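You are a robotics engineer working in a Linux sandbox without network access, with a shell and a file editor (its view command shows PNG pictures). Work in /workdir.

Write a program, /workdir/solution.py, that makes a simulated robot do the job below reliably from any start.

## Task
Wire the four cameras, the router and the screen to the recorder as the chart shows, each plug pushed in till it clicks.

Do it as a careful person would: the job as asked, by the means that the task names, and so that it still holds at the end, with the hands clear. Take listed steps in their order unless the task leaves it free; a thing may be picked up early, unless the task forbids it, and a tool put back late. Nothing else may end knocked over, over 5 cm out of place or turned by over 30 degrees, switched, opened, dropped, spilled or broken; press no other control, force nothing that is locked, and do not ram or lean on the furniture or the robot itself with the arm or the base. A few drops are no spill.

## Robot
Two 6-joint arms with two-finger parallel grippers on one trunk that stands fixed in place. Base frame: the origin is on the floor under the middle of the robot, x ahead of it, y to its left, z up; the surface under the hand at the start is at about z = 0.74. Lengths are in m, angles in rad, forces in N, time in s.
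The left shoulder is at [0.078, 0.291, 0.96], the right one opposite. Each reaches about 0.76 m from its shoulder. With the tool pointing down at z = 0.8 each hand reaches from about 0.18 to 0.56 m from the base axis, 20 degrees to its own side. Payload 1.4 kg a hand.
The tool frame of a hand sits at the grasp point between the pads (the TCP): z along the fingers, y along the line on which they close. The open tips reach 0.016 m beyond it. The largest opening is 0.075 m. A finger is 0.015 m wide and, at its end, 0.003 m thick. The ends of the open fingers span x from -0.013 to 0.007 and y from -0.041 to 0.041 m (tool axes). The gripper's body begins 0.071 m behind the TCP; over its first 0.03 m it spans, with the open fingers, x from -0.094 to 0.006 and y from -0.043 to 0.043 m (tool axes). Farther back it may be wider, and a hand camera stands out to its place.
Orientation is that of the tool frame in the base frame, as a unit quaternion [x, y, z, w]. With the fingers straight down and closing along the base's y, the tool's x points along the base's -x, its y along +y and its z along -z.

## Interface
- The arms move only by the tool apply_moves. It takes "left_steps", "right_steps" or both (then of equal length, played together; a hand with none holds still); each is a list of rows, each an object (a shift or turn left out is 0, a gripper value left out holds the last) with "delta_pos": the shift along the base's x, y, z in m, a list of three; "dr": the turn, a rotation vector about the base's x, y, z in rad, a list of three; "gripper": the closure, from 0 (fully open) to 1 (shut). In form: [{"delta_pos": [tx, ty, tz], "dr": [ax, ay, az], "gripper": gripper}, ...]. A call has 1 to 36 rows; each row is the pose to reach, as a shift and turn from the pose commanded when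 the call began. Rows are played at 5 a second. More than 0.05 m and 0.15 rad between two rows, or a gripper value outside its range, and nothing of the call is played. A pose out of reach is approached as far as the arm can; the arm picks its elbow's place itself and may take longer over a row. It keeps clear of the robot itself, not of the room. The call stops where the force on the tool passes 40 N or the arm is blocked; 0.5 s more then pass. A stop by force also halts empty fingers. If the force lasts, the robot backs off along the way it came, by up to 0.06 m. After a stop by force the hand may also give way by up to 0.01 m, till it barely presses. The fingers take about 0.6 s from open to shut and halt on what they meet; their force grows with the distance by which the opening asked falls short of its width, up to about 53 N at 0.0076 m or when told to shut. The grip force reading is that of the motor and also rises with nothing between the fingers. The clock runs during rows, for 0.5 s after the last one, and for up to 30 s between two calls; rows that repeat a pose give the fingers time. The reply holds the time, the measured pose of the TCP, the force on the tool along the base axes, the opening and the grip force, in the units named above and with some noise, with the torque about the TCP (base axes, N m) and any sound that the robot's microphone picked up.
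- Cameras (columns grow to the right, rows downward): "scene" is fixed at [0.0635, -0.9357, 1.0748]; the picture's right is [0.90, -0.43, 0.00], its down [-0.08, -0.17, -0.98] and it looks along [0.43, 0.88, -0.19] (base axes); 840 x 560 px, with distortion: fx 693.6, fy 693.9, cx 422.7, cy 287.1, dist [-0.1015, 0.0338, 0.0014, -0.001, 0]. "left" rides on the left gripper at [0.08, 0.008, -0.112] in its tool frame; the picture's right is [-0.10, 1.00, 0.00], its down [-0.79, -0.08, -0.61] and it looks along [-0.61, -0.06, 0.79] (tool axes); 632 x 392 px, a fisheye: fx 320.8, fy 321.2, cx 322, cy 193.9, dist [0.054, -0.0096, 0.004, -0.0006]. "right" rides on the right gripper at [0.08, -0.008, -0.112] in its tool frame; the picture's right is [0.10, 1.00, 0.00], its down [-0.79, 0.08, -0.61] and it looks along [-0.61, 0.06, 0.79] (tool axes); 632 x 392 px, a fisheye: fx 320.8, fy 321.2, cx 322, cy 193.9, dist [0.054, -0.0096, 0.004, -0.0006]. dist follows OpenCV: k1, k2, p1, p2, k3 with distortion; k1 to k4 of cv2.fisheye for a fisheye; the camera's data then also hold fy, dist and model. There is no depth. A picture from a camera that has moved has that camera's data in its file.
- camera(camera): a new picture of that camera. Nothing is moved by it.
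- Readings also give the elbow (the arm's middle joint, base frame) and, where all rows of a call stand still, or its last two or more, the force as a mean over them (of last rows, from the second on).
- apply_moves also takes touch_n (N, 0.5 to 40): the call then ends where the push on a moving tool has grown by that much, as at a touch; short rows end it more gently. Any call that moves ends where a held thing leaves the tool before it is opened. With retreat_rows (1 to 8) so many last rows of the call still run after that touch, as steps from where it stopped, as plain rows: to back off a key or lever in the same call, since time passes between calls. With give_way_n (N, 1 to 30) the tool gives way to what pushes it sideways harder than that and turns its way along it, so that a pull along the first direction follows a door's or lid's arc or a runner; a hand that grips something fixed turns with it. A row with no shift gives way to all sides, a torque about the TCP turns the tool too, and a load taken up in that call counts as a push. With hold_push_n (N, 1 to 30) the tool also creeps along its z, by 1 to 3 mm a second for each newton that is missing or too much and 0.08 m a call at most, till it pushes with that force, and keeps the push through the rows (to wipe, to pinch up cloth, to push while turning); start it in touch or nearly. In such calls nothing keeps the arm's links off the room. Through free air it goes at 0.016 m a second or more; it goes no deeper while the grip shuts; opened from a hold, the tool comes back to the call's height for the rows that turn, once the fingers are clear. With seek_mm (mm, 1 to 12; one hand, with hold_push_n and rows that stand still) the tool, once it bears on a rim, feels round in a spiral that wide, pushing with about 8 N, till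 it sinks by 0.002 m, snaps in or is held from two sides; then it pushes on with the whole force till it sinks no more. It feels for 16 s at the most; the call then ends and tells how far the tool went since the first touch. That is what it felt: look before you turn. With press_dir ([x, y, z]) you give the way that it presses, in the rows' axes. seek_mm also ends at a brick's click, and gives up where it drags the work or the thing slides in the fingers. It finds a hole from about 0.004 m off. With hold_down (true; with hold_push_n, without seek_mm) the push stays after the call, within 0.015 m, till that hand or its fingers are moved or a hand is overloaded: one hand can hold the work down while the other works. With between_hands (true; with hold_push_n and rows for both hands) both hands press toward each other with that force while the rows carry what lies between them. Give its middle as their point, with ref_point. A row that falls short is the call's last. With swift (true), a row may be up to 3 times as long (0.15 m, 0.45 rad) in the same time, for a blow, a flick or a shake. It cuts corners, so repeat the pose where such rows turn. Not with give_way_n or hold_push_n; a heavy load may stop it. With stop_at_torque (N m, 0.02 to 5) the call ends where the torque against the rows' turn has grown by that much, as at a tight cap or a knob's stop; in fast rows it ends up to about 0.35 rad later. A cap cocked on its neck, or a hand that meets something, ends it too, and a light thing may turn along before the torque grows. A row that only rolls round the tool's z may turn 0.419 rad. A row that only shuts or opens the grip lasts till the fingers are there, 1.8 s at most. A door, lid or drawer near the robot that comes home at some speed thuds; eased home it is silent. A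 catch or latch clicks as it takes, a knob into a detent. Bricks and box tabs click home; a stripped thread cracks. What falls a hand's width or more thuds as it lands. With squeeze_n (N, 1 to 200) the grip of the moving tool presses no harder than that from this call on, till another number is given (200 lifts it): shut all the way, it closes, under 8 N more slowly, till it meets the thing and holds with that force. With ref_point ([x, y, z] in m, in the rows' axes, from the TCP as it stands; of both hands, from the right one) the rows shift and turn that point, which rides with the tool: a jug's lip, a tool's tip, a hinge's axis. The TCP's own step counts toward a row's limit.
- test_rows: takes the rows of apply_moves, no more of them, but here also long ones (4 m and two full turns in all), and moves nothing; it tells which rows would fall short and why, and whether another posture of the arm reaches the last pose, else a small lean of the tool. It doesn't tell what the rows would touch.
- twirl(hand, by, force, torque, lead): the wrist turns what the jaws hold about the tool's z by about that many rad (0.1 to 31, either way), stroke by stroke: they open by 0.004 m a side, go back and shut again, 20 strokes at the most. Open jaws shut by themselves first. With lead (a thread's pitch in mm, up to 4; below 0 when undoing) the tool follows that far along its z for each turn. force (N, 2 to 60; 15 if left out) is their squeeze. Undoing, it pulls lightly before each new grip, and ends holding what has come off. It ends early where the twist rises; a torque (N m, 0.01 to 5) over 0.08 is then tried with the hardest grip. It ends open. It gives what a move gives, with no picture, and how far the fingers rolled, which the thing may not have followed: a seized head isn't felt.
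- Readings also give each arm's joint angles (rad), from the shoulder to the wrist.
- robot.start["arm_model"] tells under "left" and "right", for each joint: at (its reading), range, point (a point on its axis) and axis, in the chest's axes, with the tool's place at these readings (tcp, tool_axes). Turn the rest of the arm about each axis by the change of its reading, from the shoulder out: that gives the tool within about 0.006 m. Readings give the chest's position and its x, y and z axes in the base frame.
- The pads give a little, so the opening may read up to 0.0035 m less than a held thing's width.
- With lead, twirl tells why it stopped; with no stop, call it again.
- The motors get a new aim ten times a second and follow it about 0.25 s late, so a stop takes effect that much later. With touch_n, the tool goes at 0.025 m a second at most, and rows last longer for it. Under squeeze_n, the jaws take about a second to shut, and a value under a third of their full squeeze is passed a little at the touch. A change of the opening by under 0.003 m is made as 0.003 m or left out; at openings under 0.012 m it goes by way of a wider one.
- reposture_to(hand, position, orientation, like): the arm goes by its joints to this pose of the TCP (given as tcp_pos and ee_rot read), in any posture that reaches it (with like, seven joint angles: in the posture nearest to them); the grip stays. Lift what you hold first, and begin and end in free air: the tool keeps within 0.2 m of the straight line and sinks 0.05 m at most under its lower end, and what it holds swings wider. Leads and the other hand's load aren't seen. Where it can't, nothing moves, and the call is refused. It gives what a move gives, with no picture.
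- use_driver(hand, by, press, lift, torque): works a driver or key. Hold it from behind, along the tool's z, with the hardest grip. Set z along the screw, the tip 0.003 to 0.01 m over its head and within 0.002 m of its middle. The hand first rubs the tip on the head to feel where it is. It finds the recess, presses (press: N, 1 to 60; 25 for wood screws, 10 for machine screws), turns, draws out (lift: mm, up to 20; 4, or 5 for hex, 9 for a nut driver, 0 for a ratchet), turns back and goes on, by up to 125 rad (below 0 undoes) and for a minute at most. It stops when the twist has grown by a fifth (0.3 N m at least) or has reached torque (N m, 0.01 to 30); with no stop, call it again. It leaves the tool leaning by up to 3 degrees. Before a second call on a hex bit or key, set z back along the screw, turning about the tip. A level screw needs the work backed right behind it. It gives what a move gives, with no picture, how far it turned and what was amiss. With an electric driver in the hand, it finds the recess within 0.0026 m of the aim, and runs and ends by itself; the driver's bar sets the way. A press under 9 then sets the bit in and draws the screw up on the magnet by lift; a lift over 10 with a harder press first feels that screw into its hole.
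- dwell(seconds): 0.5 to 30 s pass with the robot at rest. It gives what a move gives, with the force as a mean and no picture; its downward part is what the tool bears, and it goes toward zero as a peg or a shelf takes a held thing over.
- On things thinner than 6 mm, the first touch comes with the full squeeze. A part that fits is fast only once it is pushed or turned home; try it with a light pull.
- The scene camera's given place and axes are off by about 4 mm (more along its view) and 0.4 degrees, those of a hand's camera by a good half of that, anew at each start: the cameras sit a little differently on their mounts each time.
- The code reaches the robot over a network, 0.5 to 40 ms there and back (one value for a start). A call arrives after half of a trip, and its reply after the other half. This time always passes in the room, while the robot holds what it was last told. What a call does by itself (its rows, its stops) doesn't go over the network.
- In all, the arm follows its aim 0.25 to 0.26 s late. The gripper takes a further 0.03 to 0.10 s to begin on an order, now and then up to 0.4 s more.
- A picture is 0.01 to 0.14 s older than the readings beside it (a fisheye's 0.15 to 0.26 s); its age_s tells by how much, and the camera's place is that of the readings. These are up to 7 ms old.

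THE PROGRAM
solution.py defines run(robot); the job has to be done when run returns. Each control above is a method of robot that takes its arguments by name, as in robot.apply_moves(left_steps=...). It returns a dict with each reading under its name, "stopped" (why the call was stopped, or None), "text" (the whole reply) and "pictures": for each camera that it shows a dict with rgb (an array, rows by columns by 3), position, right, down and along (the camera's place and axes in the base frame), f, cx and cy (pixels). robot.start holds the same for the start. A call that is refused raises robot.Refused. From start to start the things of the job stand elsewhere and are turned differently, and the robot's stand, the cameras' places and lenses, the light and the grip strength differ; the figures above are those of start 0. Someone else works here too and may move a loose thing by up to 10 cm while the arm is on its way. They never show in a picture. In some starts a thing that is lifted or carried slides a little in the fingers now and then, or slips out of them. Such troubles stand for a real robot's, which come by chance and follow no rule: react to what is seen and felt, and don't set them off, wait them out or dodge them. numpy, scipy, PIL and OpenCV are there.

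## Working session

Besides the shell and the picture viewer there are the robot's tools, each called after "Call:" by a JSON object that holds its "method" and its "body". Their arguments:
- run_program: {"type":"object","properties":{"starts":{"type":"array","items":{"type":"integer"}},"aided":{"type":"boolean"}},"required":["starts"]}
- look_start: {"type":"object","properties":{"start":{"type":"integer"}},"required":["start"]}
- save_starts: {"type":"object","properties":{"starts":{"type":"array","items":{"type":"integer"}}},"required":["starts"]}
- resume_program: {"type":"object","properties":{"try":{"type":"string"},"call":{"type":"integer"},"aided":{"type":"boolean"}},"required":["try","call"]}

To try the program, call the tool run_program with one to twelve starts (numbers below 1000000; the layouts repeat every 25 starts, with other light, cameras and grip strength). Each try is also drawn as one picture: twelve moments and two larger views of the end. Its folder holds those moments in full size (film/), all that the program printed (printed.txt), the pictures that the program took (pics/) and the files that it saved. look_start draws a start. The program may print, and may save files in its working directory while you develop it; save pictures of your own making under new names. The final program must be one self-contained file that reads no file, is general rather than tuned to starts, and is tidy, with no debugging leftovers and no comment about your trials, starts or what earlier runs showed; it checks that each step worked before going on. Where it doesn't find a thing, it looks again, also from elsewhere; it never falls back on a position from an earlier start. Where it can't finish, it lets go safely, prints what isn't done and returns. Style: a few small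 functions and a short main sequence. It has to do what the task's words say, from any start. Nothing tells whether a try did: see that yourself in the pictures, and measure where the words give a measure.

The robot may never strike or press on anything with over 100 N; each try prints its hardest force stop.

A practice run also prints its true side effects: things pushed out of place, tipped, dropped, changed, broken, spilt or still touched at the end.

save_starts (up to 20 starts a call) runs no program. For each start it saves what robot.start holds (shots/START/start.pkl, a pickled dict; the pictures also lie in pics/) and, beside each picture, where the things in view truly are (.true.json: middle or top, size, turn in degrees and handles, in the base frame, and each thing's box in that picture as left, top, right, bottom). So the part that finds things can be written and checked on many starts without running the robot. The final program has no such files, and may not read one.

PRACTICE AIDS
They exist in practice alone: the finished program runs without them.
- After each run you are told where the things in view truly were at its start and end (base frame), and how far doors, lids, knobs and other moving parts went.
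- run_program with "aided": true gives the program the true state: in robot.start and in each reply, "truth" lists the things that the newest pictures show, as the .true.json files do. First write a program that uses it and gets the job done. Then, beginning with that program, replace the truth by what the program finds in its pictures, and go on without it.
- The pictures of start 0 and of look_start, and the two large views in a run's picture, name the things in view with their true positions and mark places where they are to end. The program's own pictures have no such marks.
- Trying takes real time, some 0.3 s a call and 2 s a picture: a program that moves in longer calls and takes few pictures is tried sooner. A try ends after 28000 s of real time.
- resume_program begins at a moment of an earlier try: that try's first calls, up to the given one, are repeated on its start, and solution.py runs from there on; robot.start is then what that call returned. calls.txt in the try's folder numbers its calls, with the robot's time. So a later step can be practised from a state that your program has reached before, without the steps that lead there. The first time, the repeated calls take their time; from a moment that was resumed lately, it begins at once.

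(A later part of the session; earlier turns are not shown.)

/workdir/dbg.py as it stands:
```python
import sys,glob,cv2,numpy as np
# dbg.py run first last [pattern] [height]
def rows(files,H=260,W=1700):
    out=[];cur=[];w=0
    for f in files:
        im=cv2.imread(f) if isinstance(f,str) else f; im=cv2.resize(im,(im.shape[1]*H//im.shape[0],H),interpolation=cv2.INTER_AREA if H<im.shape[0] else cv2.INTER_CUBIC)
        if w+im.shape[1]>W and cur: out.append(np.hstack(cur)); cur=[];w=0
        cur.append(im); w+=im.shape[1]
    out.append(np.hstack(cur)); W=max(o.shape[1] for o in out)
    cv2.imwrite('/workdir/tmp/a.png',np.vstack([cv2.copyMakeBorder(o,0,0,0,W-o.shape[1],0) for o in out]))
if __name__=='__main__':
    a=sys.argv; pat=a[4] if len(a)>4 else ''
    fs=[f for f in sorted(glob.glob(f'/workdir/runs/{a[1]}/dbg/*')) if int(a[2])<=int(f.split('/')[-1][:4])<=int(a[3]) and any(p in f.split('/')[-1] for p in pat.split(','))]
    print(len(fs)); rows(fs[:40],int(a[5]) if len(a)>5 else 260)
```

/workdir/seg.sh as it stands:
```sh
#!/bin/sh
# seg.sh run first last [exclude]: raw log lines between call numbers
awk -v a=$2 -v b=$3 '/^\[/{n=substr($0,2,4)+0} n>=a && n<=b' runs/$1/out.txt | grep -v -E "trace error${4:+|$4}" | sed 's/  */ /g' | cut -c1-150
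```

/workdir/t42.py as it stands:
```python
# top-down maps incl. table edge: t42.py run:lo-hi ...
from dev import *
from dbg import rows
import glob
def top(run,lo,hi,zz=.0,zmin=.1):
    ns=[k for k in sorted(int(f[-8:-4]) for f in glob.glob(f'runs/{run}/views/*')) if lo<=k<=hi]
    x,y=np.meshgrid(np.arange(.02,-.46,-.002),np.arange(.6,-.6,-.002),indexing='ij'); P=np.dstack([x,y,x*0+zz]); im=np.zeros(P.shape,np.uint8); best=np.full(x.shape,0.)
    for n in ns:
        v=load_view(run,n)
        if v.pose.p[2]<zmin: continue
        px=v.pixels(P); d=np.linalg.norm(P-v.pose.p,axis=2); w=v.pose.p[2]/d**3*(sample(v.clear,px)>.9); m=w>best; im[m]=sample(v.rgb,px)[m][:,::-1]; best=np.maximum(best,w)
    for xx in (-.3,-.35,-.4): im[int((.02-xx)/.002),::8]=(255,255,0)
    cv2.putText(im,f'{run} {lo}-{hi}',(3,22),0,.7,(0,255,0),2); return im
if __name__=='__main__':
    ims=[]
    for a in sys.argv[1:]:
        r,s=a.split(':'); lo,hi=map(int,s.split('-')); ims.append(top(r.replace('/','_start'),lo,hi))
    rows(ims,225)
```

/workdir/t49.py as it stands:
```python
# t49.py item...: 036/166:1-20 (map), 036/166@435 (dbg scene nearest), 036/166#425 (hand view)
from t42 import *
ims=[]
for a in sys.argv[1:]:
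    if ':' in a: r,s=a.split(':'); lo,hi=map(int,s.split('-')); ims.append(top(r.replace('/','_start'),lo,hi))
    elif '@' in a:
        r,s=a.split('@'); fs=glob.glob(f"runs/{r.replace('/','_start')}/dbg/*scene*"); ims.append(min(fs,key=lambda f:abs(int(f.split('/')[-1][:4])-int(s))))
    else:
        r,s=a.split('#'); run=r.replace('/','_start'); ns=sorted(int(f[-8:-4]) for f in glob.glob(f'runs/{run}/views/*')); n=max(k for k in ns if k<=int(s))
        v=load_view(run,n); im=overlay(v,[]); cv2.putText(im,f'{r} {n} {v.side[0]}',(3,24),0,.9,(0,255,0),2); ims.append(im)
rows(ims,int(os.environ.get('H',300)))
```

View /workdir/tmp/a.png

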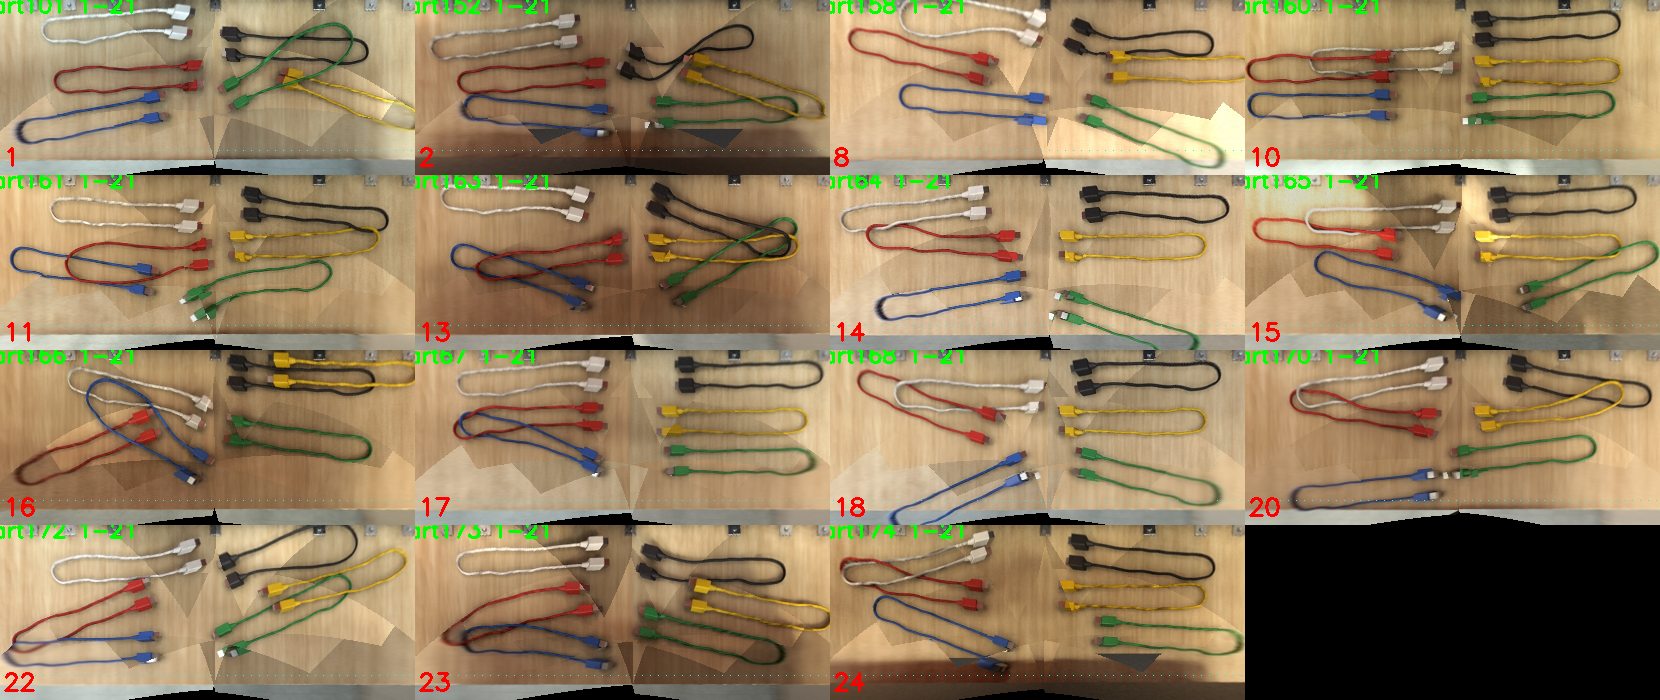

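```bash
cd /workdir && cat src/40_plugs.py; sed -n 1,75p src/20_view.py
```

```text
# ---------------------------------------------------------------- plugs in pictures

@dataclass(frozen=True)
class Shape:
    """A plug about the middle of its body: x toward the nose, y across its wide face."""
    half: tuple          # half length, width and height of the body
    corner: float        # radius of the body's edges
    boot: tuple          # length of the conical boot, its radius at the body and at the cord
    nose: float          # length of the metal nose
    nose_top: float      # half its height


NETWORK_PLUG = Shape((.014, .008, .0065), .002, (.012, .0051, .003), .013, .004)
SCREEN_PLUG = Shape((.014, .010, .0065), .002, (.012, .0051, .003), .010, .0023)
LYING_Z = .0065  # height of the middle of a plug that lies flat


def shape_of(colour):
    return SCREEN_PLUG if colour == "black" else NETWORK_PLUG


def outline(shape, eye):
    """Points on a plug's outline as seen from eye, their outward normals, and which lie on the boot."""
    core = np.array(shape.half) - shape.corner
    points, normals = [], []
    for along, (i, j) in enumerate([(1, 2), (0, 2), (0, 1)]):
        for a, b in product((-1, 1), repeat=2):
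            if (a * eye[i] > core[i]) != (b * eye[j] > core[j]):
                edge = np.zeros((int(core[along] / .0006) + 1, 3))
                edge[:, along], edge[:, i], edge[:, j] = np.linspace(-1, 1, len(edge)), a, b
                normal = unit(np.cross(np.eye(3)[along], edge[0] * core - eye))
                normal *= np.sign(normal @ (edge[0] * core))
                points.append(edge * core + shape.corner * normal)
                normals.append(np.tile(normal, (len(edge), 1)))
    body = sum(map(len, points))
    share = np.linspace(.1, .95, 10)[:, None]
    spine = (-shape.half[0] - share * shape.boot[0]) * (1, 0, 0)
    for side in (-1, 1):
        normal = side * unit(np.cross((1, 0, 0), eye))
        points.append(spine + (shape.boot[1] + share * (shape.boot[2] - shape.boot[1])) * normal)
        normals.append(np.tile(normal, (len(share), 1)))
    points, normals = np.vstack(points), np.vstack(normals)
    boot = np.arange(len(points)) >= body
    beside_body = ((points - eye) @ normals[:body].T).max(axis=1) > shape.corner + .001
    shown = ~boot | beside_body
    return points[shown], normals[shown], boot[shown]


def before_stem(eye, points):
    """Which of these points are seen against the plug's own boot or nose."""
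    stem = np.array([(-.0165, .0045), (-.02, .004), (-.024, .0035), (.0185, .006), (.0215, .006)])
    offsets = np.cross(unit(points - eye)[:, None], stem[:, :1] * (1, 0, 0) - eye)
    return (np.linalg.norm(offsets, axis=2) < stem[:, 1]).any(axis=1)


def wood_colour(view):
    """The colour of the bare table in this view."""
    spots = [(x, y, 0) for x in np.arange(-.3, -.02, .01) for y in np.arange(-.45, .45, .01)]
    pixels = view.pixels(spots)
    colours = sample(view.smooth, pixels)[sample(view.clear, pixels) > .5]
    return np.median(colours, axis=0) if len(colours) > 20 else np.array([190., 160, 120])


def paleness(r, g, b):
    """How far each pixel is on the way from the yellowish wood around it (0) to grey (1)."""
    pale = (b - g) / .3
    wood = ((abs(pale) < .45) & (abs(r - g) < .15) & (g > -.8)).astype(np.float32)
    around = [cv2.blur(cv2.blur(layer, (41, 41)), (41, 41)) for layer in (pale * wood, wood)]
    return pale - around[0] / (around[1] + .02)


def likeness(view, colour):
    """For each pixel, from 0 to 1, how much it looks like a lead of this colour."""
    if colour not in view.likenesses:
        wood = np.log(wood_colour(view) + 10).astype(np.float32)
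        r, g, b = np.moveaxis(view.shades - wood, 2, 0)
        tint = wood[0] - wood[2]
        margins = {"blue": lambda: [(b - r - tint - .35) / .3, (b - g - .6 * tint - .1) / .2],
                   "green": lambda: [(g - r - .4 * tint - .2) / .25, (g - b + .6 * tint - .2) / .2],
                   "red": lambda: [(r - g - .5) / .3],
                   "yellow": lambda: [(g - b - .38) / .3, 1.8 - abs(r - g - .05) / .2, (g + 1) / .3],
                   "white": lambda: [(paleness(r, g, b) - .28) / .25, (b + .4) / .2, (r + .7) / .2, (.3 - r + g) / .1],
                   "black": lambda: [(-r - .9) / .4, (-g - .8) / .4, (-b - .55) / .4, 2 - abs(r - g + .3 * tint) / .2]}
        view.likenesses[colour] = np.clip(.5 + np.min(margins[colour](), axis=0), 0, 1).astype(np.float32)
    return view.likenesses[colour]


def lead_mask(view, colour):
    """1 where a pixel belongs to a long stretch of this colour, rather than to a glint or a speck of shadow."""
    if colour not in view.leads:
        mask = (likeness(view, colour) * view.clear > .4).astype(np.uint8)
        if colour in ("white", "black"):  # the blurred rim of a blue or green lead looks grey
            mask &= cv2.dilate(likeness(view, "blue") + likeness(view, "green"), np.ones((5, 5))) < .7
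        mask = cv2.morphologyEx(mask, cv2.MORPH_OPEN, np.ones((2, 2)))
        _, labels, boxes, _ = cv2.connectedComponentsWithStats(mask)
        view.leads[colour] = (mask * (np.hypot(*boxes[:, 2:4].T) > 35)[labels]).astype(np.float32)
    return view.leads[colour]


def covered(views, colours, points, unseen=.5):
    """For each point, whether a lead of these colours lies there in the newest view that shows it."""
    result = np.full(np.shape(points)[:-1], unseen)
    for view in views:
        pixels = view.pixels(points)
        shown = (sample(view.clear, pixels) > .5) & (np.linalg.norm(points - view.pose.p, axis=-1) < .45)
        leads = np.max([sample(lead_mask(view, colour), pixels) for colour in colours], axis=0)
        result = np.where(shown, leads, result)
    return result


def find_edges(view, colour, pose, reach):
    """For points on the plug's expected outline, the nearby edges in the picture."""
    points, normals, _ = outline(shape_of(colour), pose.inverse()(view.pose.p))
    at = view.pixels(pose(points))
    out = unit(view.pixels(pose(points + 1e-4 * normals)) - at)
    offsets = np.arange(-reach - 2, reach + 2.1, .5)
    line = at[:, None] + offsets[:, None] * out[:, None]
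    colours, like = sample(view.smooth, line), sample(likeness(view, colour), line)
    contrast = np.linalg.norm(colours[:, 6:-2] - colours[:, 2:-6], axis=2)
    drop = np.clip(like[:, :-8] - like[:, 8:], 0, 1)
    rows = np.arange(len(points))
    best = np.clip((contrast * np.minimum(drop, .4)).argmax(axis=1), 1, contrast.shape[1] - 2)
    before, peak, after = (contrast[rows, best + k] for k in (-1, 0, 1))
    found = at + (offsets[best + 4] + .5 * np.clip(peak_offset(before, peak, after), -1, 1))[:, None] * out
    shown = sample(view.clear, at) > .5
    good = shown & (drop[rows, best] > .25) & (peak > 8) & (peak >= np.maximum(before, after))
    return points[good], found[good], out[good], shown.sum()


def fit_plug(views, colour, about, spread, reaches):
    """Fit the plug's outline to the views, near the pose about with this spread in its own axes.

    Returns its pose and the share of the outline that was found.
    """
    step, prior = np.zeros(6), np.diag(np.array(spread) ** -2.)
    for reach in reaches:
        edges = [(view, *find_edges(view, colour, about.nudged(step), reach)) for view in views]

        def misfit(s):
            trial = about.nudged(s)
            return np.concatenate([((view.pixels(trial(points)) - found) * out).sum(axis=1)
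                                   for view, points, found, out, _ in edges])

        if len(misfit(step)) < 8:
            return about, 0.
        step, _ = robust_fit(lambda s: misfit(s) / (.2 + .15 * reach), step, prior, 4)
    return about.nudged(step), (abs(misfit(step)) < 1).sum() / sum(edge[-1] for edge in edges)


def nose_contrast(view, shape, pose, shifts):
    """From 0 to 1, how much the metal nose, whatever it mirrors, stands out from what is beside it."""
    spine = np.array([(shape.half[0] + share * shape.nose, 0, .002) for share in (.55, .7, .85)])
    aside = .0105 * unit(np.cross((1, 0, 0), pose.inverse()(view.pose.p)))
    metal, *beside = (sample(view.shades, view.pixels(pose(spine + k * aside)) + shifts[:, None]) for k in (0, -1, 1))
    step = np.linalg.norm(beside - metal, axis=3).min(axis=0)
    return (step ** 2 / (step ** 2 + .02)).mean(axis=1)


def outline_contrast(view, colour, pose, shifts):
    """How well the colour fills the plug's outline, and no more, for each shift of it in the picture."""
    shape, eye = shape_of(colour), pose.inverse()(view.pose.p)
    points, normals, boot = outline(shape, eye)
    cord = [(-shape.half[0] - back, 0, 0) for back in (.004, .009, .014, .017, .02, .023)]
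    ahead = [(shape.half[0] + front, 0, 0) for front in (.018, .021, .024)]
    inner, outer, behind, before = (sample(likeness(view, colour), view.pixels(pose(p)) + shifts[:, None])
                                    for p in (points - .0015 * normals, points + .002 * normals, cord, ahead))
    fill = inner - np.where(before_stem(eye, points + .002 * normals) & ~boot, .15, .9) * outer
    return .55 * fill[:, ~boot].mean(axis=1) + .18 * fill[:, boot].sum(axis=1) / max(boot.sum(), 1) \
        + .17 * behind.mean(axis=1) - .12 * before.mean(axis=1) + .12 * nose_contrast(view, shape, pose, shifts)


@dataclass
class Sighting:
    pose: Pose
    quality: float
    view: View
    hidden: float = 0.  # length of the cord behind the plug that is out of sight or reach

    @property
    def lying(self):
        return level(self.pose.p, self.pose.heading)


def best_fills(view, colour, spot, yaws, steps):
    """For a plug that lies near this spot, and for each yaw: how well it can fit, and where."""
    scale = np.linalg.norm(spot - view.pose.p) / view.focal[0]
    shifts = np.array(list(product(steps / scale, repeat=2)))
    scores = np.array([outline_contrast(view, colour, level(spot, yaw), shifts) for yaw in yaws])
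    return scores.max(axis=1), view.at_height(view.pixels(spot) + shifts[scores.argmax(axis=1)], LYING_Z)


def sight(view, colour, spot, yaw):
    """Fit a plug that lies about so."""
    yaws = yaw + np.linspace(-.16, .16, 5)
    scores, places = best_fills(view, colour, spot, yaws, np.linspace(-.004, .004, 9))
    guess = level(places[scores.argmax()], yaws[scores.argmax()])
    pose, found = fit_plug([view], colour, guess, (.005, .005, .0003, .05, .02, .2), (3, 2))
    return Sighting(pose, (found + outline_contrast(view, colour, pose, np.zeros((1, 2)))[0]) / 2, view)


def spot_plugs(view, colour, near=None):
    """Loose plugs of this colour that the view shows on the table, the clearest first."""
    mask = (likeness(view, colour) * view.clear > .5).astype(np.uint8)
    thickness = cv2.distanceTransform(np.pad(cv2.medianBlur(mask, 3), 1), cv2.DIST_L2, 5)[1:-1, 1:-1]
    rows, columns = np.nonzero((thickness > 2.9) & (thickness >= cv2.dilate(thickness, np.ones((7, 7)))))
    spots = view.at_height(np.c_[columns, rows], LYING_Z)
    scale = np.linalg.norm(spots - view.pose.p, axis=1) / view.focal[0]
    radius = thickness[rows, columns] * scale
    on_table = (spots[:, 0] < -.005) & (spots[:, 0] > TABLE_EDGE) & (abs(spots[:, 1]) < .5)
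    likely = on_table & (radius > .0042) & (radius < .015) & (scale < .0015)
    if near is not None:
        likely &= np.linalg.norm(spots - near, axis=1) < .035
    yaws = np.linspace(-np.pi, np.pi, 24, endpoint=False)
    tried, sightings = [], []
    for spot in spots[likely][np.argsort(-radius[likely])]:
        if len(tried) > 11 or any(np.linalg.norm(spot - other) < .012 for other in tried):
            continue
        tried.append(spot)
        scores, places = best_fills(view, colour, spot, yaws, np.linspace(-.009, .009, 11))
        for i in (scores.argmax(), max((scores.argmax() + np.arange(11, 14)) % 24, key=lambda i: scores[i])):
            if scores[i] > max(.45, scores.max() - .15):
                sightings.append(sight(view, colour, places[i], yaws[i]))
    return distinct([s for s in sightings if s.quality > .55 and s.pose.p[0] + .02 * abs(s.pose.R[0, 0]) < -.003])


def distinct(sightings):
    kept = []
    for sighting in sorted(sightings, key=lambda s: -s.quality):
        if all(np.linalg.norm(sighting.pose.p - other.pose.p) > .014 for other in kept):
            kept.append(sighting)
    return kept


def cord_places(views, colour, sighting):
    """Places along a lying plug's cord, in the plug's frame, each with its distance along the cord."""
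    plug, at, heading, bends = sighting.lying, -.026 - sighting.hidden, 0., np.linspace(-.5, .5, 21)
    for length in sighting.hidden + np.arange(.038, .24, .012):
        rays = at - np.outer(np.exp(1j * (heading + bends)), np.linspace(.003, .024, 8))
        like = covered(views, [colour], plug(flat(rays, -.003)), 0.).mean(axis=1)
        if like.max() < .3:
            return
        heading += np.average(bends, weights=np.exp(15 * like - 3 * abs(bends)))
        at -= .012 * np.exp(1j * heading)
        yield level(flat(at, -.003), heading), length

# ---------------------------------------------------------------- pictures

def finger_corners(side, opening):
    """Corners of a hull round one finger (side is 1 or -1), in the tool frame."""
    hull = np.array([(.006, 0, .016), (.006, .003, .016), (-.003, 0, .016), (-.003, .003, .016),
                     (.003, 0, -.071), (.003, .026, -.056), (.003, .026, -.068), (-.07, 0, -.071)])
    return (hull + (0, opening / 2, 0)) * (1, side, 1)


class View:
    """A picture of a hand camera with its lens and its place in the bench frame."""

    def __init__(self, picture, pose, mount, opening):
        self.rgb = picture["rgb"]
        self.focal = np.array([picture["f"], picture["fy"]])
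        self.centre = np.array([picture["cx"], picture["cy"]])
        self.lens = np.array(picture["dist"], float)
        self.pose, self.mount, self.opening = pose, mount, opening
        self.marks, self.likenesses, self.leads = [], {}, {}

    def pixels(self, points, pose=None):
        pose = pose or self.pose
        v = (np.asarray(points) - pose.p) @ pose.R
        r = np.hypot(v[..., 0], v[..., 1]) + 1e-12
        a = np.arctan2(r, v[..., 2])
        bent = a * np.polyval(np.r_[self.lens[::-1], 1], a * a)
        return v[..., :2] * (bent / r)[..., None] * self.focal + self.centre

    def rays(self, pixels):
        v = (np.asarray(pixels) - self.centre) / self.focal
        a = bent = np.linalg.norm(v, axis=-1, keepdims=True) + 1e-12
        for _ in range(4):
            a = bent / np.polyval(np.r_[self.lens[::-1], 1], a * a)
        return np.concatenate([v / bent * np.sin(a), np.cos(a)], axis=-1) @ self.pose.R.T

    def at_height(self, pixels, z):
        rays = self.rays(pixels)
        return self.pose.p + rays * (z - self.pose.p[2]) / np.minimum(rays[..., 2:], -1e-3)

    @cached_property
    def grey(self):
        return cv2.cvtColor(self.rgb, cv2.COLOR_RGB2GRAY).astype(np.float32)

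    @cached_property
    def smooth(self):
        return cv2.GaussianBlur(self.rgb.astype(np.float32), (0, 0), .7)

    @cached_property
    def shades(self):
        return np.log(self.smooth + 10)

    @cached_property
    def clear(self):
        """1 where the camera looks past its own gripper, else 0."""
        mask = np.ones(self.rgb.shape[:2], np.uint8)
        body = [(x, y, z) for x in (-.094, -.04, .006) for y in np.linspace(-.046, .046, 5) for z in (-.069, -.11)]
        for part in (finger_corners(1, self.opening), finger_corners(-1, self.opening), body):
            cv2.fillConvexPoly(mask, cv2.convexHull(self.pixels(part, self.mount).round().astype(np.int32)), 0)
        return cv2.erode(mask, np.ones((7, 7), np.uint8)).astype(np.float32)


def sample(image, pixels):
    """The image's values at these pixels; zero outside it."""
    where = np.asarray(pixels, np.float32)
    values = cv2.remap(image, where.reshape(len(where), -1, 2), None, cv2.INTER_LINEAR)
    return values.reshape(where.shape[:-1] + image.shape[2:])


# ---------------------------------------------------------------- the fronts of the devices

# Print on the fronts: text, y and z of its middle, width and height (mm); light ink 1, dark ink -1.
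PRINT = [("YARD", 365.6, 65.05, 40, 10.6, -1), ("GATE", 290.1, 65.1, 40, 10.6, -1),
         ("ROUTER", 201.8, 65, 40, 7, -1), ("NET", 114.8, 65.2, 33, 11.6, 1), ("1", 68.9, 65.1, 8.5, 11.6, 1),
         ("2", 23.5, 65.15, 8.5, 11.6, 1), ("3", -22.6, 64.75, 8.7, 11.6, 1), ("4", -69.1, 64.75, 9.3, 11.6, 1),
         ("SCREEN", -114.4, 65.1, 40, 7, 1), ("SCREEN", -207.35, 65, 40, 7, 1),
```

```bash
cd /workdir && for s in 163 172 170; do grep -E "middle|open spot|HAULED|hauling|q0.00|setback|no grasp|shut 0.00" runs/036_start$s/out.txt | cut -c1-150; echo; done; python3 - <<'E'
import glob,cv2
from dbg import rows
ims=[]
for f in sorted(glob.glob('runs/036_*/dbg/*scene*')):
    im=cv2.imread(f)[:,:400].copy(); cv2.putText(im,f[14:17],(3,360),0,.9,(0,255,0),2); ims.append(im)
rows(ims,260)
E
```

```text
[ 395  583.0] middle left (-183+303j) -83
[ 395  583.0] open spot (-190-0j) room 81
[ 395  583.0] grasp l at [ -6. 480.] 45 q0.00 IND -274 t0.25  l0 w0 o42 leeway 0.79 room 0.081 hazard 13.3
[ 397  586.7] grasp l at [ -6. 480.] 45 q0.00 IND -273 t0.25  l0 w0 o42 leeway 0.74 room 0.080 hazard 7.4
[ 400  593.0] shut 0.0032 58.1 pad [-272.     7.2   -1.1] tilt 0.25 tipz 0.0
[ 405  601.5] hauling True [-168.8  391.9  325.3] 0.0029 [ -3. -13.  -9.  10.  -6.  -4.]
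[ 417  622.9] hauling True [-187.3    2.3   23.8] 0.0029 [ 12.   8.   3. -10.  -5.  -3.]
[ 419  626.0] HAULED left
[ 430  644.3] middle right (-207-6j) 83
[ 430  644.3] open spot (-190-70j) room 70
[ 430  644.3] grasp r at [-450.  -67.] -166 q0.00 IND -284 t-0.25 rev l0 w0 o42 leeway 0.93 room 0.057 hazard 13.3
[ 432  647.9] grasp r at [-450.  -67.] -166 q0.00 IND -284 t-0.25 rev l0 w0 o42 leeway 0.94 room 0.057 hazard 13.3
[ 435  653.9] shut 0.0035 58.0 pad [-283.   -10.4   -1.1] tilt -0.21 tipz -0.2
[ 439  661.0] hauling True [-169.4  -86.5  333.8] 0.0035 [ -5. -23.  -7.   2.   6.  -3.]
[ 448  674.6] hauling True [-190.1 -318.9   27.3] 0.0035 [ -1.  27. -12.  -7.  11.  10.]
[ 450  677.7] HAULED right

[ 398  589.0] middle left (-237+399j) -69
[ 398  589.0] open spot (-190+10j) room 71
[ 398  589.0] grasp l at [-92. 602.] 54 q0.00 IND -283 t0.25  l0 w0 o22 leeway 0.55 room 0.164 hazard 0.0
[ 400  593.3] grasp l at [-92. 602.] 54 q0.00 IND -323 t0.00  l0 w0 o42 leeway 0.19 room 0.135 hazard 0.0
[ 403  599.9] shut 0.0034 49.4 pad [-323.1  -61.9   -3.9] tilt -0.00 tipz -1.3
[ 408  608.3] hauling True [-171.   395.4  356.2] 0.0032 [ -6.  -8. -26.  12. -10.   4.]
[ 421  631.4] hauling True [-185.2   13.6   28.6] 0.0032 [ 15.  10.  15. -32. -11.  10.]
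[ 423  634.6] HAULED left
[ 432  650.9] middle right (-183-45j) 94
[ 432  650.9] open spot (-170-100j) room 59
[ 432  650.9] grasp r at [  60. -106.] -14 q0.00 IND -262 t0.25  l0 w0 o42 leeway 0.64 room 0.075 hazard 13.3
[ 434  653.2] grasp r at [  60. -106.] -14 q0.00 IND -262 t0.25  l0 w0 o42 leeway 0.65 room 0.075 hazard 17.6
[ 437  659.0] shut 0.0036 49.9 pad [-262.2   -0.6   -2.3] tilt 0.25 tipz -1.0
[ 441  666.1] hauling True [-169.2 -141.   311.2] 0.0036 [ -2. -17. -10.   8.   1.  -0.]
[ 449  678.0] hauling True [-171.3 -347.3   27. ] 0.0036 [ -9.  23. -13.  -8.   9.  -8.]
[ 451  681.0] HAULED right

[ 362  520.7] middle left (-212+336j) -78
[ 362  520.7] open spot (-210+40j) room 68
[ 362  520.7] grasp l at [-446.  424.] 159 q0.00 IND -262 t-0.00 rev l0 w0 o42 leeway 0.37 room 0.057 hazard 13.3
[ 364  523.5] grasp l at [-446.  424.] 159 q0.00 IND -262 t-0.00 rev l0 w0 o42 leeway 0.38 room 0.057 hazard 13.3
[ 367  529.6] shut 0.0027 56.9 pad [-262.1   -1.2   -2.4] tilt -0.00 tipz -0.9
[ 371  536.5] hauling True [-169.5  431.9  314.8] 0.0027 [ -2.  -6. -10.   9.   3.  -9.]
[ 372  536.5] hauling False [-169.5  431.9  314.8] 0.0027 [ -2.  -6. -10.   9.   3.  -9.]
[ 372  536.5] setback the lead could not be laid where it should
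[ 385  558.2] middle left (-269+495j) -25
[ 385  558.2] open spot (-210+50j) room 66
[ 385  558.2] grasp l at [-512.  434.] -166 q0.00 IND -262 t0.30 rev l0 w0 o42 leeway 0.38 room 0.112 hazard 13.3
[ 387  561.4] no grasp
[ 390  567.6] setback the fingers did not close on the lead alone
[ 398  578.7] middle left (-269+501j) -26
[ 398  578.7] open spot (-210+50j) room 65
[ 398  578.7] grasp l at [-300.  749.] 97 q0.00 IND -262 t0.25  l0 w0 o22 leeway 0.13 room 0.182 hazard 13.3
[ 400  583.2] grasp l at [-300.  749.] 97 q0.00 IND -274 t0.25  l0 w0 o42 leeway 0.15 room 0.176 hazard 13.7
[ 403  589.0] setback the fingers did not close on the lead alone
[ 417  610.7] middle left (-268+486j) -23
[ 417  610.7] open spot (-210+50j) room 66
[ 417  610.7] grasp l at [-413.  689.] 126 q0.00 IND -273 t-0.25 rev l0 w-0.5 o47 leeway 0.26 room 0.154 hazard 13.3
[ 419  616.4] no grasp
[ 423  627.9] shut 0.0066 24.0 pad [-272.4    1.9   -2.4] tilt -0.25 tipz -1.6
[ 427  634.8] hauling True [-170.7  507.1  323.4] 0.0063 [ -0.  -8. -16.   8.   9.  -1.]
[ 441  657.2] hauling True [-207.2   50.8   26.4] 0.0063 [10. 18. -9.  4.  8.  5.]
[ 443  660.3] HAULED left
[ 454  678.9] middle right (-220+39j) 85
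[ 454  678.9] open spot (-190-0j) room 83
[ 454  678.9] grasp r at [-397. -138.] -135 q0.00 IND -262 t-0.00 rev l0 w0 o42 leeway 0.26 room 0.068 hazard 13.3
[ 456  682.2] grasp r at [-397. -138.] -135 q0.00 IND -261 t-0.25 rev l0 w0 o42 leeway 0.26 room 0.101 hazard 13.3
[ 460  689.9] shut 0.0063 56.8 pad [-261.    -3.3   -2.1] tilt -0.24 tipz -0.3
[ 465  698.1] hauling True [-170.5  -51.5  312.1] 0.0063 [  7.  -6. -15.   8.  17.   8.]
[ 474  711.9] hauling True [-189.2 -247.7   25. ] 0.0057 [-10.  13.  -3. -13.  -3.  -3.]
[ 476  714.9] HAULED right
```

View /workdir/tmp/a.png

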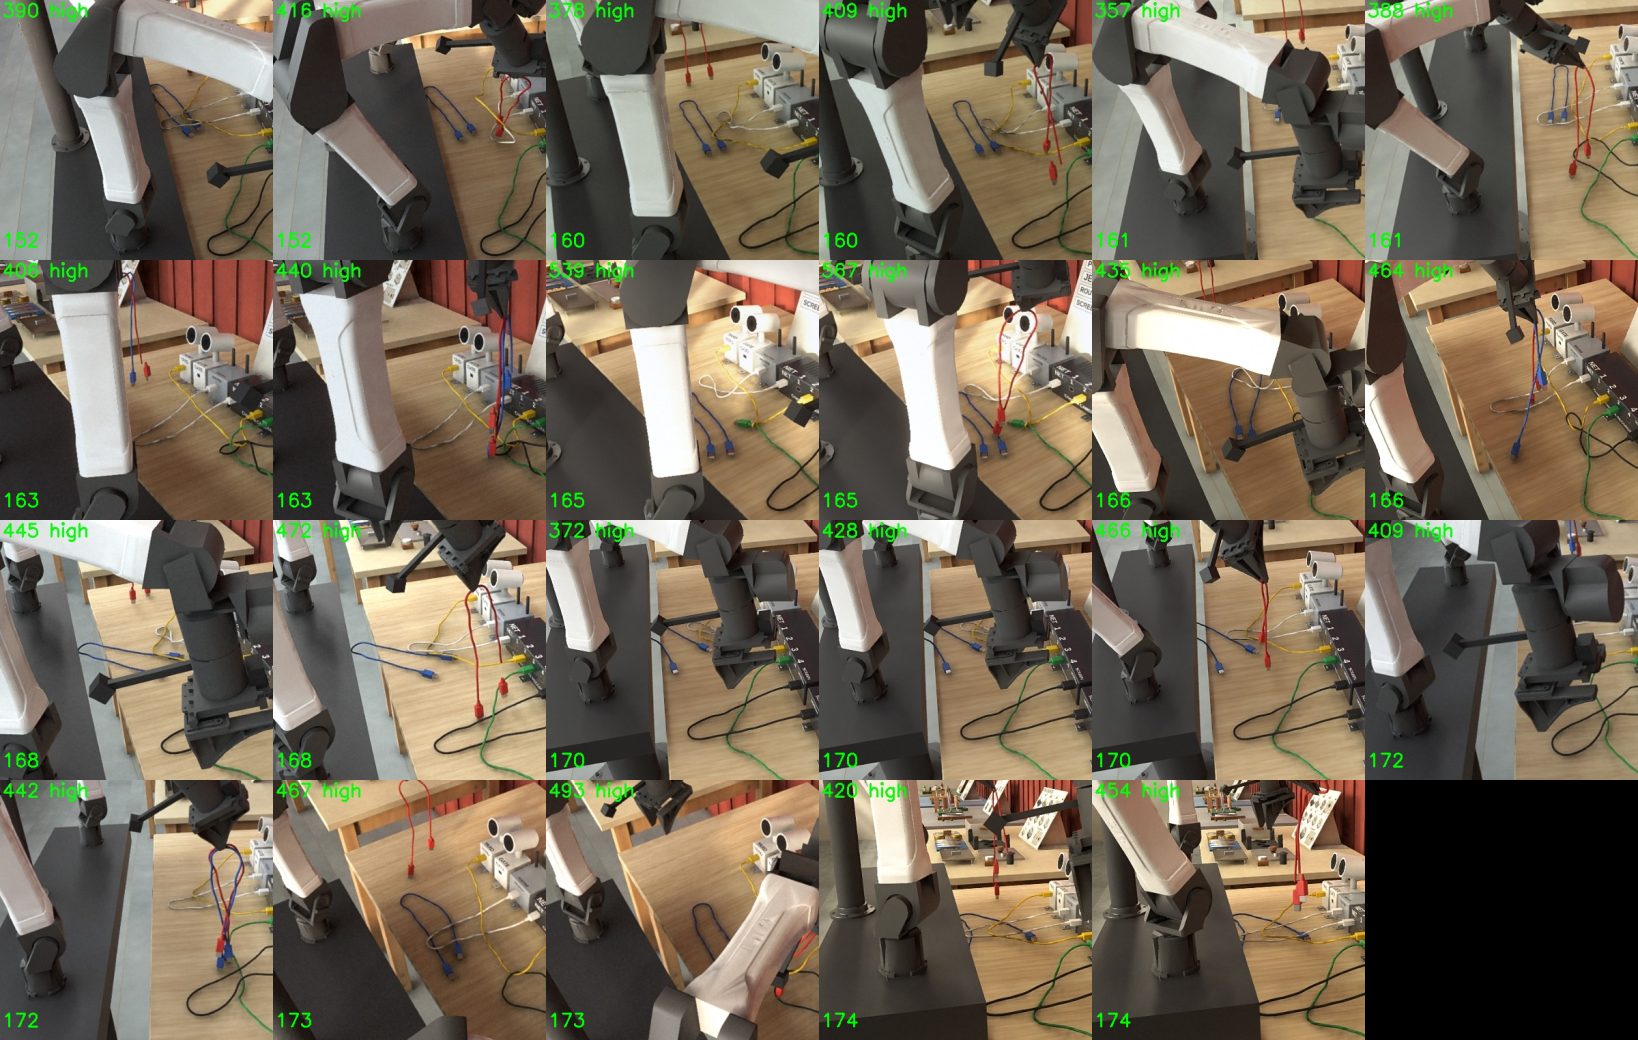

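```bash
cd /workdir && ./seg.sh 036_start173 500 600 | cut -c1-170 | grep -v "slip\|push" | head -60; H=260 python3 t49.py 036/173:500-508 036/173#546 036/173#549 036/173#552 036/173#555 036/173#558 036/158#980 036/158#984 036/158#987 036/165#1105 036/165#1135 036/165#1140 036/165#1147
```

```text
[ 500 739.8] hauling True [-234.1 -210.2 24.3] 0.0027 [ -8. 19. -19. -1. -3. -1.]
[ 502 742.9] let go 21.8 [-229.7 -208.6 60.2]
[ 502 742.9] HAULED right
[ 502 742.9] ===== 8 ('red', 'JETTY') {} resume at 502
[ 504 746.2] spot red marks 3 ['[-223.3 59. 6.3] 70 q0.86', '[-245.8 24. 6.7] 88 q0.77']
[ 504 746.2] grasp r at [-223. 59.] 70 q0.86 D 0 t0.76 l0 w0 o34 leeway 0.94 room 0.137 hazard 0.3
[ 506 750.3] spot red marks 6 ['[-222.8 58.7 6.1] 70 q0.92']
[ 506 750.3] grasp r at [-223. 59.] 70 q0.92 D -4 t0.76 l0 w0 o24 leeway 0.93 room 0.138 hazard 4.9
[ 508 754.3] refined [-222.6 59.2 5.6] ypr[70.1 -1.4 -1. ] 0.74 marks 7
[ 511 759.2] shut 0.0152 58.3 pad [-2.4 -0. 1.1] tilt 0.76 tipz -0.5
[ 519 769.0] measure 0.51 [0.2 0.9 0.8] [-0. 0.8 0.5] pad [-2.7 -0.9 0.4] tilt 0.77
[ 527 780.7] felt -1.9
[ 534 791.6] enter True (0, 0.001) [4.6 0.1 0.8] [-8.2, -0.3, 3.5]
 [#542 t=797.3] {'heard': 'snap'}
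[ 543 798.8] press True [14.5 0.4 -1.5]
[ 545 801.8] let go 15.0 [ -19.4 -309.6 90.4]
[ 546 801.8] PLUGGED JETTY
[ 546 801.8] ===== 9 ('red', '4') {} resume at 545
[ 548 806.1] spot red marks 3 []
[ 550 807.9] spot red marks 10 []
[ 552 809.9] spot red marks 6 ['[ -24.6 -316.8 6.5] 25 q0.78']
[ 552 809.9] grasp r at [ -25. -317.] 25 q0.78 IND -129 t0.25 l0 w0 o42 leeway 0.87 room 0.053 hazard 13.2
[ 554 813.2] spot red marks 2 []
[ 554 813.2] grasp r at [ -25. -317.] 25 q0.78 D 0 t0.68 l-0.15 w-0.3 o37 leeway 1.04 room 0.004 hazard 11.5
[ 556 818.2] setback the plug is not where it was seen
red lead to 4: the plug is not where it was seen
[ 558 821.5] spot red marks 11 ['[ -38. -297.1 6.6] 14 q0.56']
[ 560 823.9] spot red marks 8 ['[ -29.1 -306.3 6.6] 18 q0.71']
[ 560 823.9] grasp r at [ -29. -306.] 18 q0.71 IND -105 t0.25 l0 w0 o42 leeway 1.03 room 0.036 hazard 12.4
[ 562 826.6] spot red marks 11 []
[ 562 826.6] grasp r at [ -29. -306.] 18 q0.71 D -4 t0.68 l0 w-0.15 o36 leeway 1.02 room 0.005 hazard 14.3
[ 564 830.6] setback the plug is not where it was seen
red lead to 4: the plug is not where it was seen
[ 566 833.7] spot red marks 12 []
[ 568 836.0] spot red marks 7 []
[ 570 838.2] spot red marks 10 ['[ -29.2 -315.9 6.6] 27 q0.83']
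[ 570 838.2] grasp r at [ -29. -316.] 27 q0.83 IND -142 t0.25 l0 w0 o42 leeway 0.77 room 0.064 hazard 13.3
[ 572 842.4] spot red marks 9 []
[ 572 842.4] grasp r at [ -29. -316.] 27 q0.83 D -4 t0.68 l-0.15 w-0.3 o37 leeway 1.00 room 0.004 hazard 11.4
[ 574 847.6] setback the plug is not where it was seen
red lead to 4: the plug is not where it was seen
[ 576 850.9] spot red marks 12 ['[ -40.1 -299.1 6.5] 17 q0.56']
[ 578 853.3] spot red marks 7 ['[ -40.2 -320.4 6.5] 1 q0.56']
[ 580 855.7] spot red marks 7 ['[ -40.3 -296.7 6.4] 12 q0.56']
[ 582 858.9] spot red marks 9 ['[ -30.4 -315.1 6.6] 29 q0.77']
[ 582 858.9] grasp r at [ -30. -315.] 29 q0.77 IND -120 t0.25 l0 w0 o42 leeway 0.86 room 0.055 hazard 13.6
[ 584 862.7] spot red marks 3 []
[ 584 862.7] grasp r at [ -30. -315.] 29 q0.77 D 0 t0.68 l-0.15 w-0.15 o36 leeway 1.01 room 0.004 hazard 9.6
[ 586 867.6] setback the plug is not where it was seen
red lead to 4: the plug is not where it was seen
[ 588 871.0] spot red marks 4 ['[ -33.2 -294. 6.6] 7 q0.66']
[ 590 873.7] spot red marks 7 ['[ -29.6 -304.9 6.6] 20 q0.73']
[ 590 873.7] grasp r at [ -30. -305.] 20 q0.73 IND -104 t0.25 l0 w0 o22 leeway 1.03 room 0.037 hazard 12.1
[ 592 876.5] spot red marks 10 []
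[ 592 876.5] grasp r at [ -30. -305.] 20 q0.73 D -4 t0.68 l0 w-0.3 o37 leeway 1.02 room 0.005 hazard 14.0
[ 594 880.2] refined [ -31.1 -305.1 7. ] ypr[14.6 8.2 -2.8] 0.40 marks 3
[ 597 885.3] shut 0.0154 58.7 pad [-0.8 -0. -0.2] tilt 0.68 tipz -0.7
```

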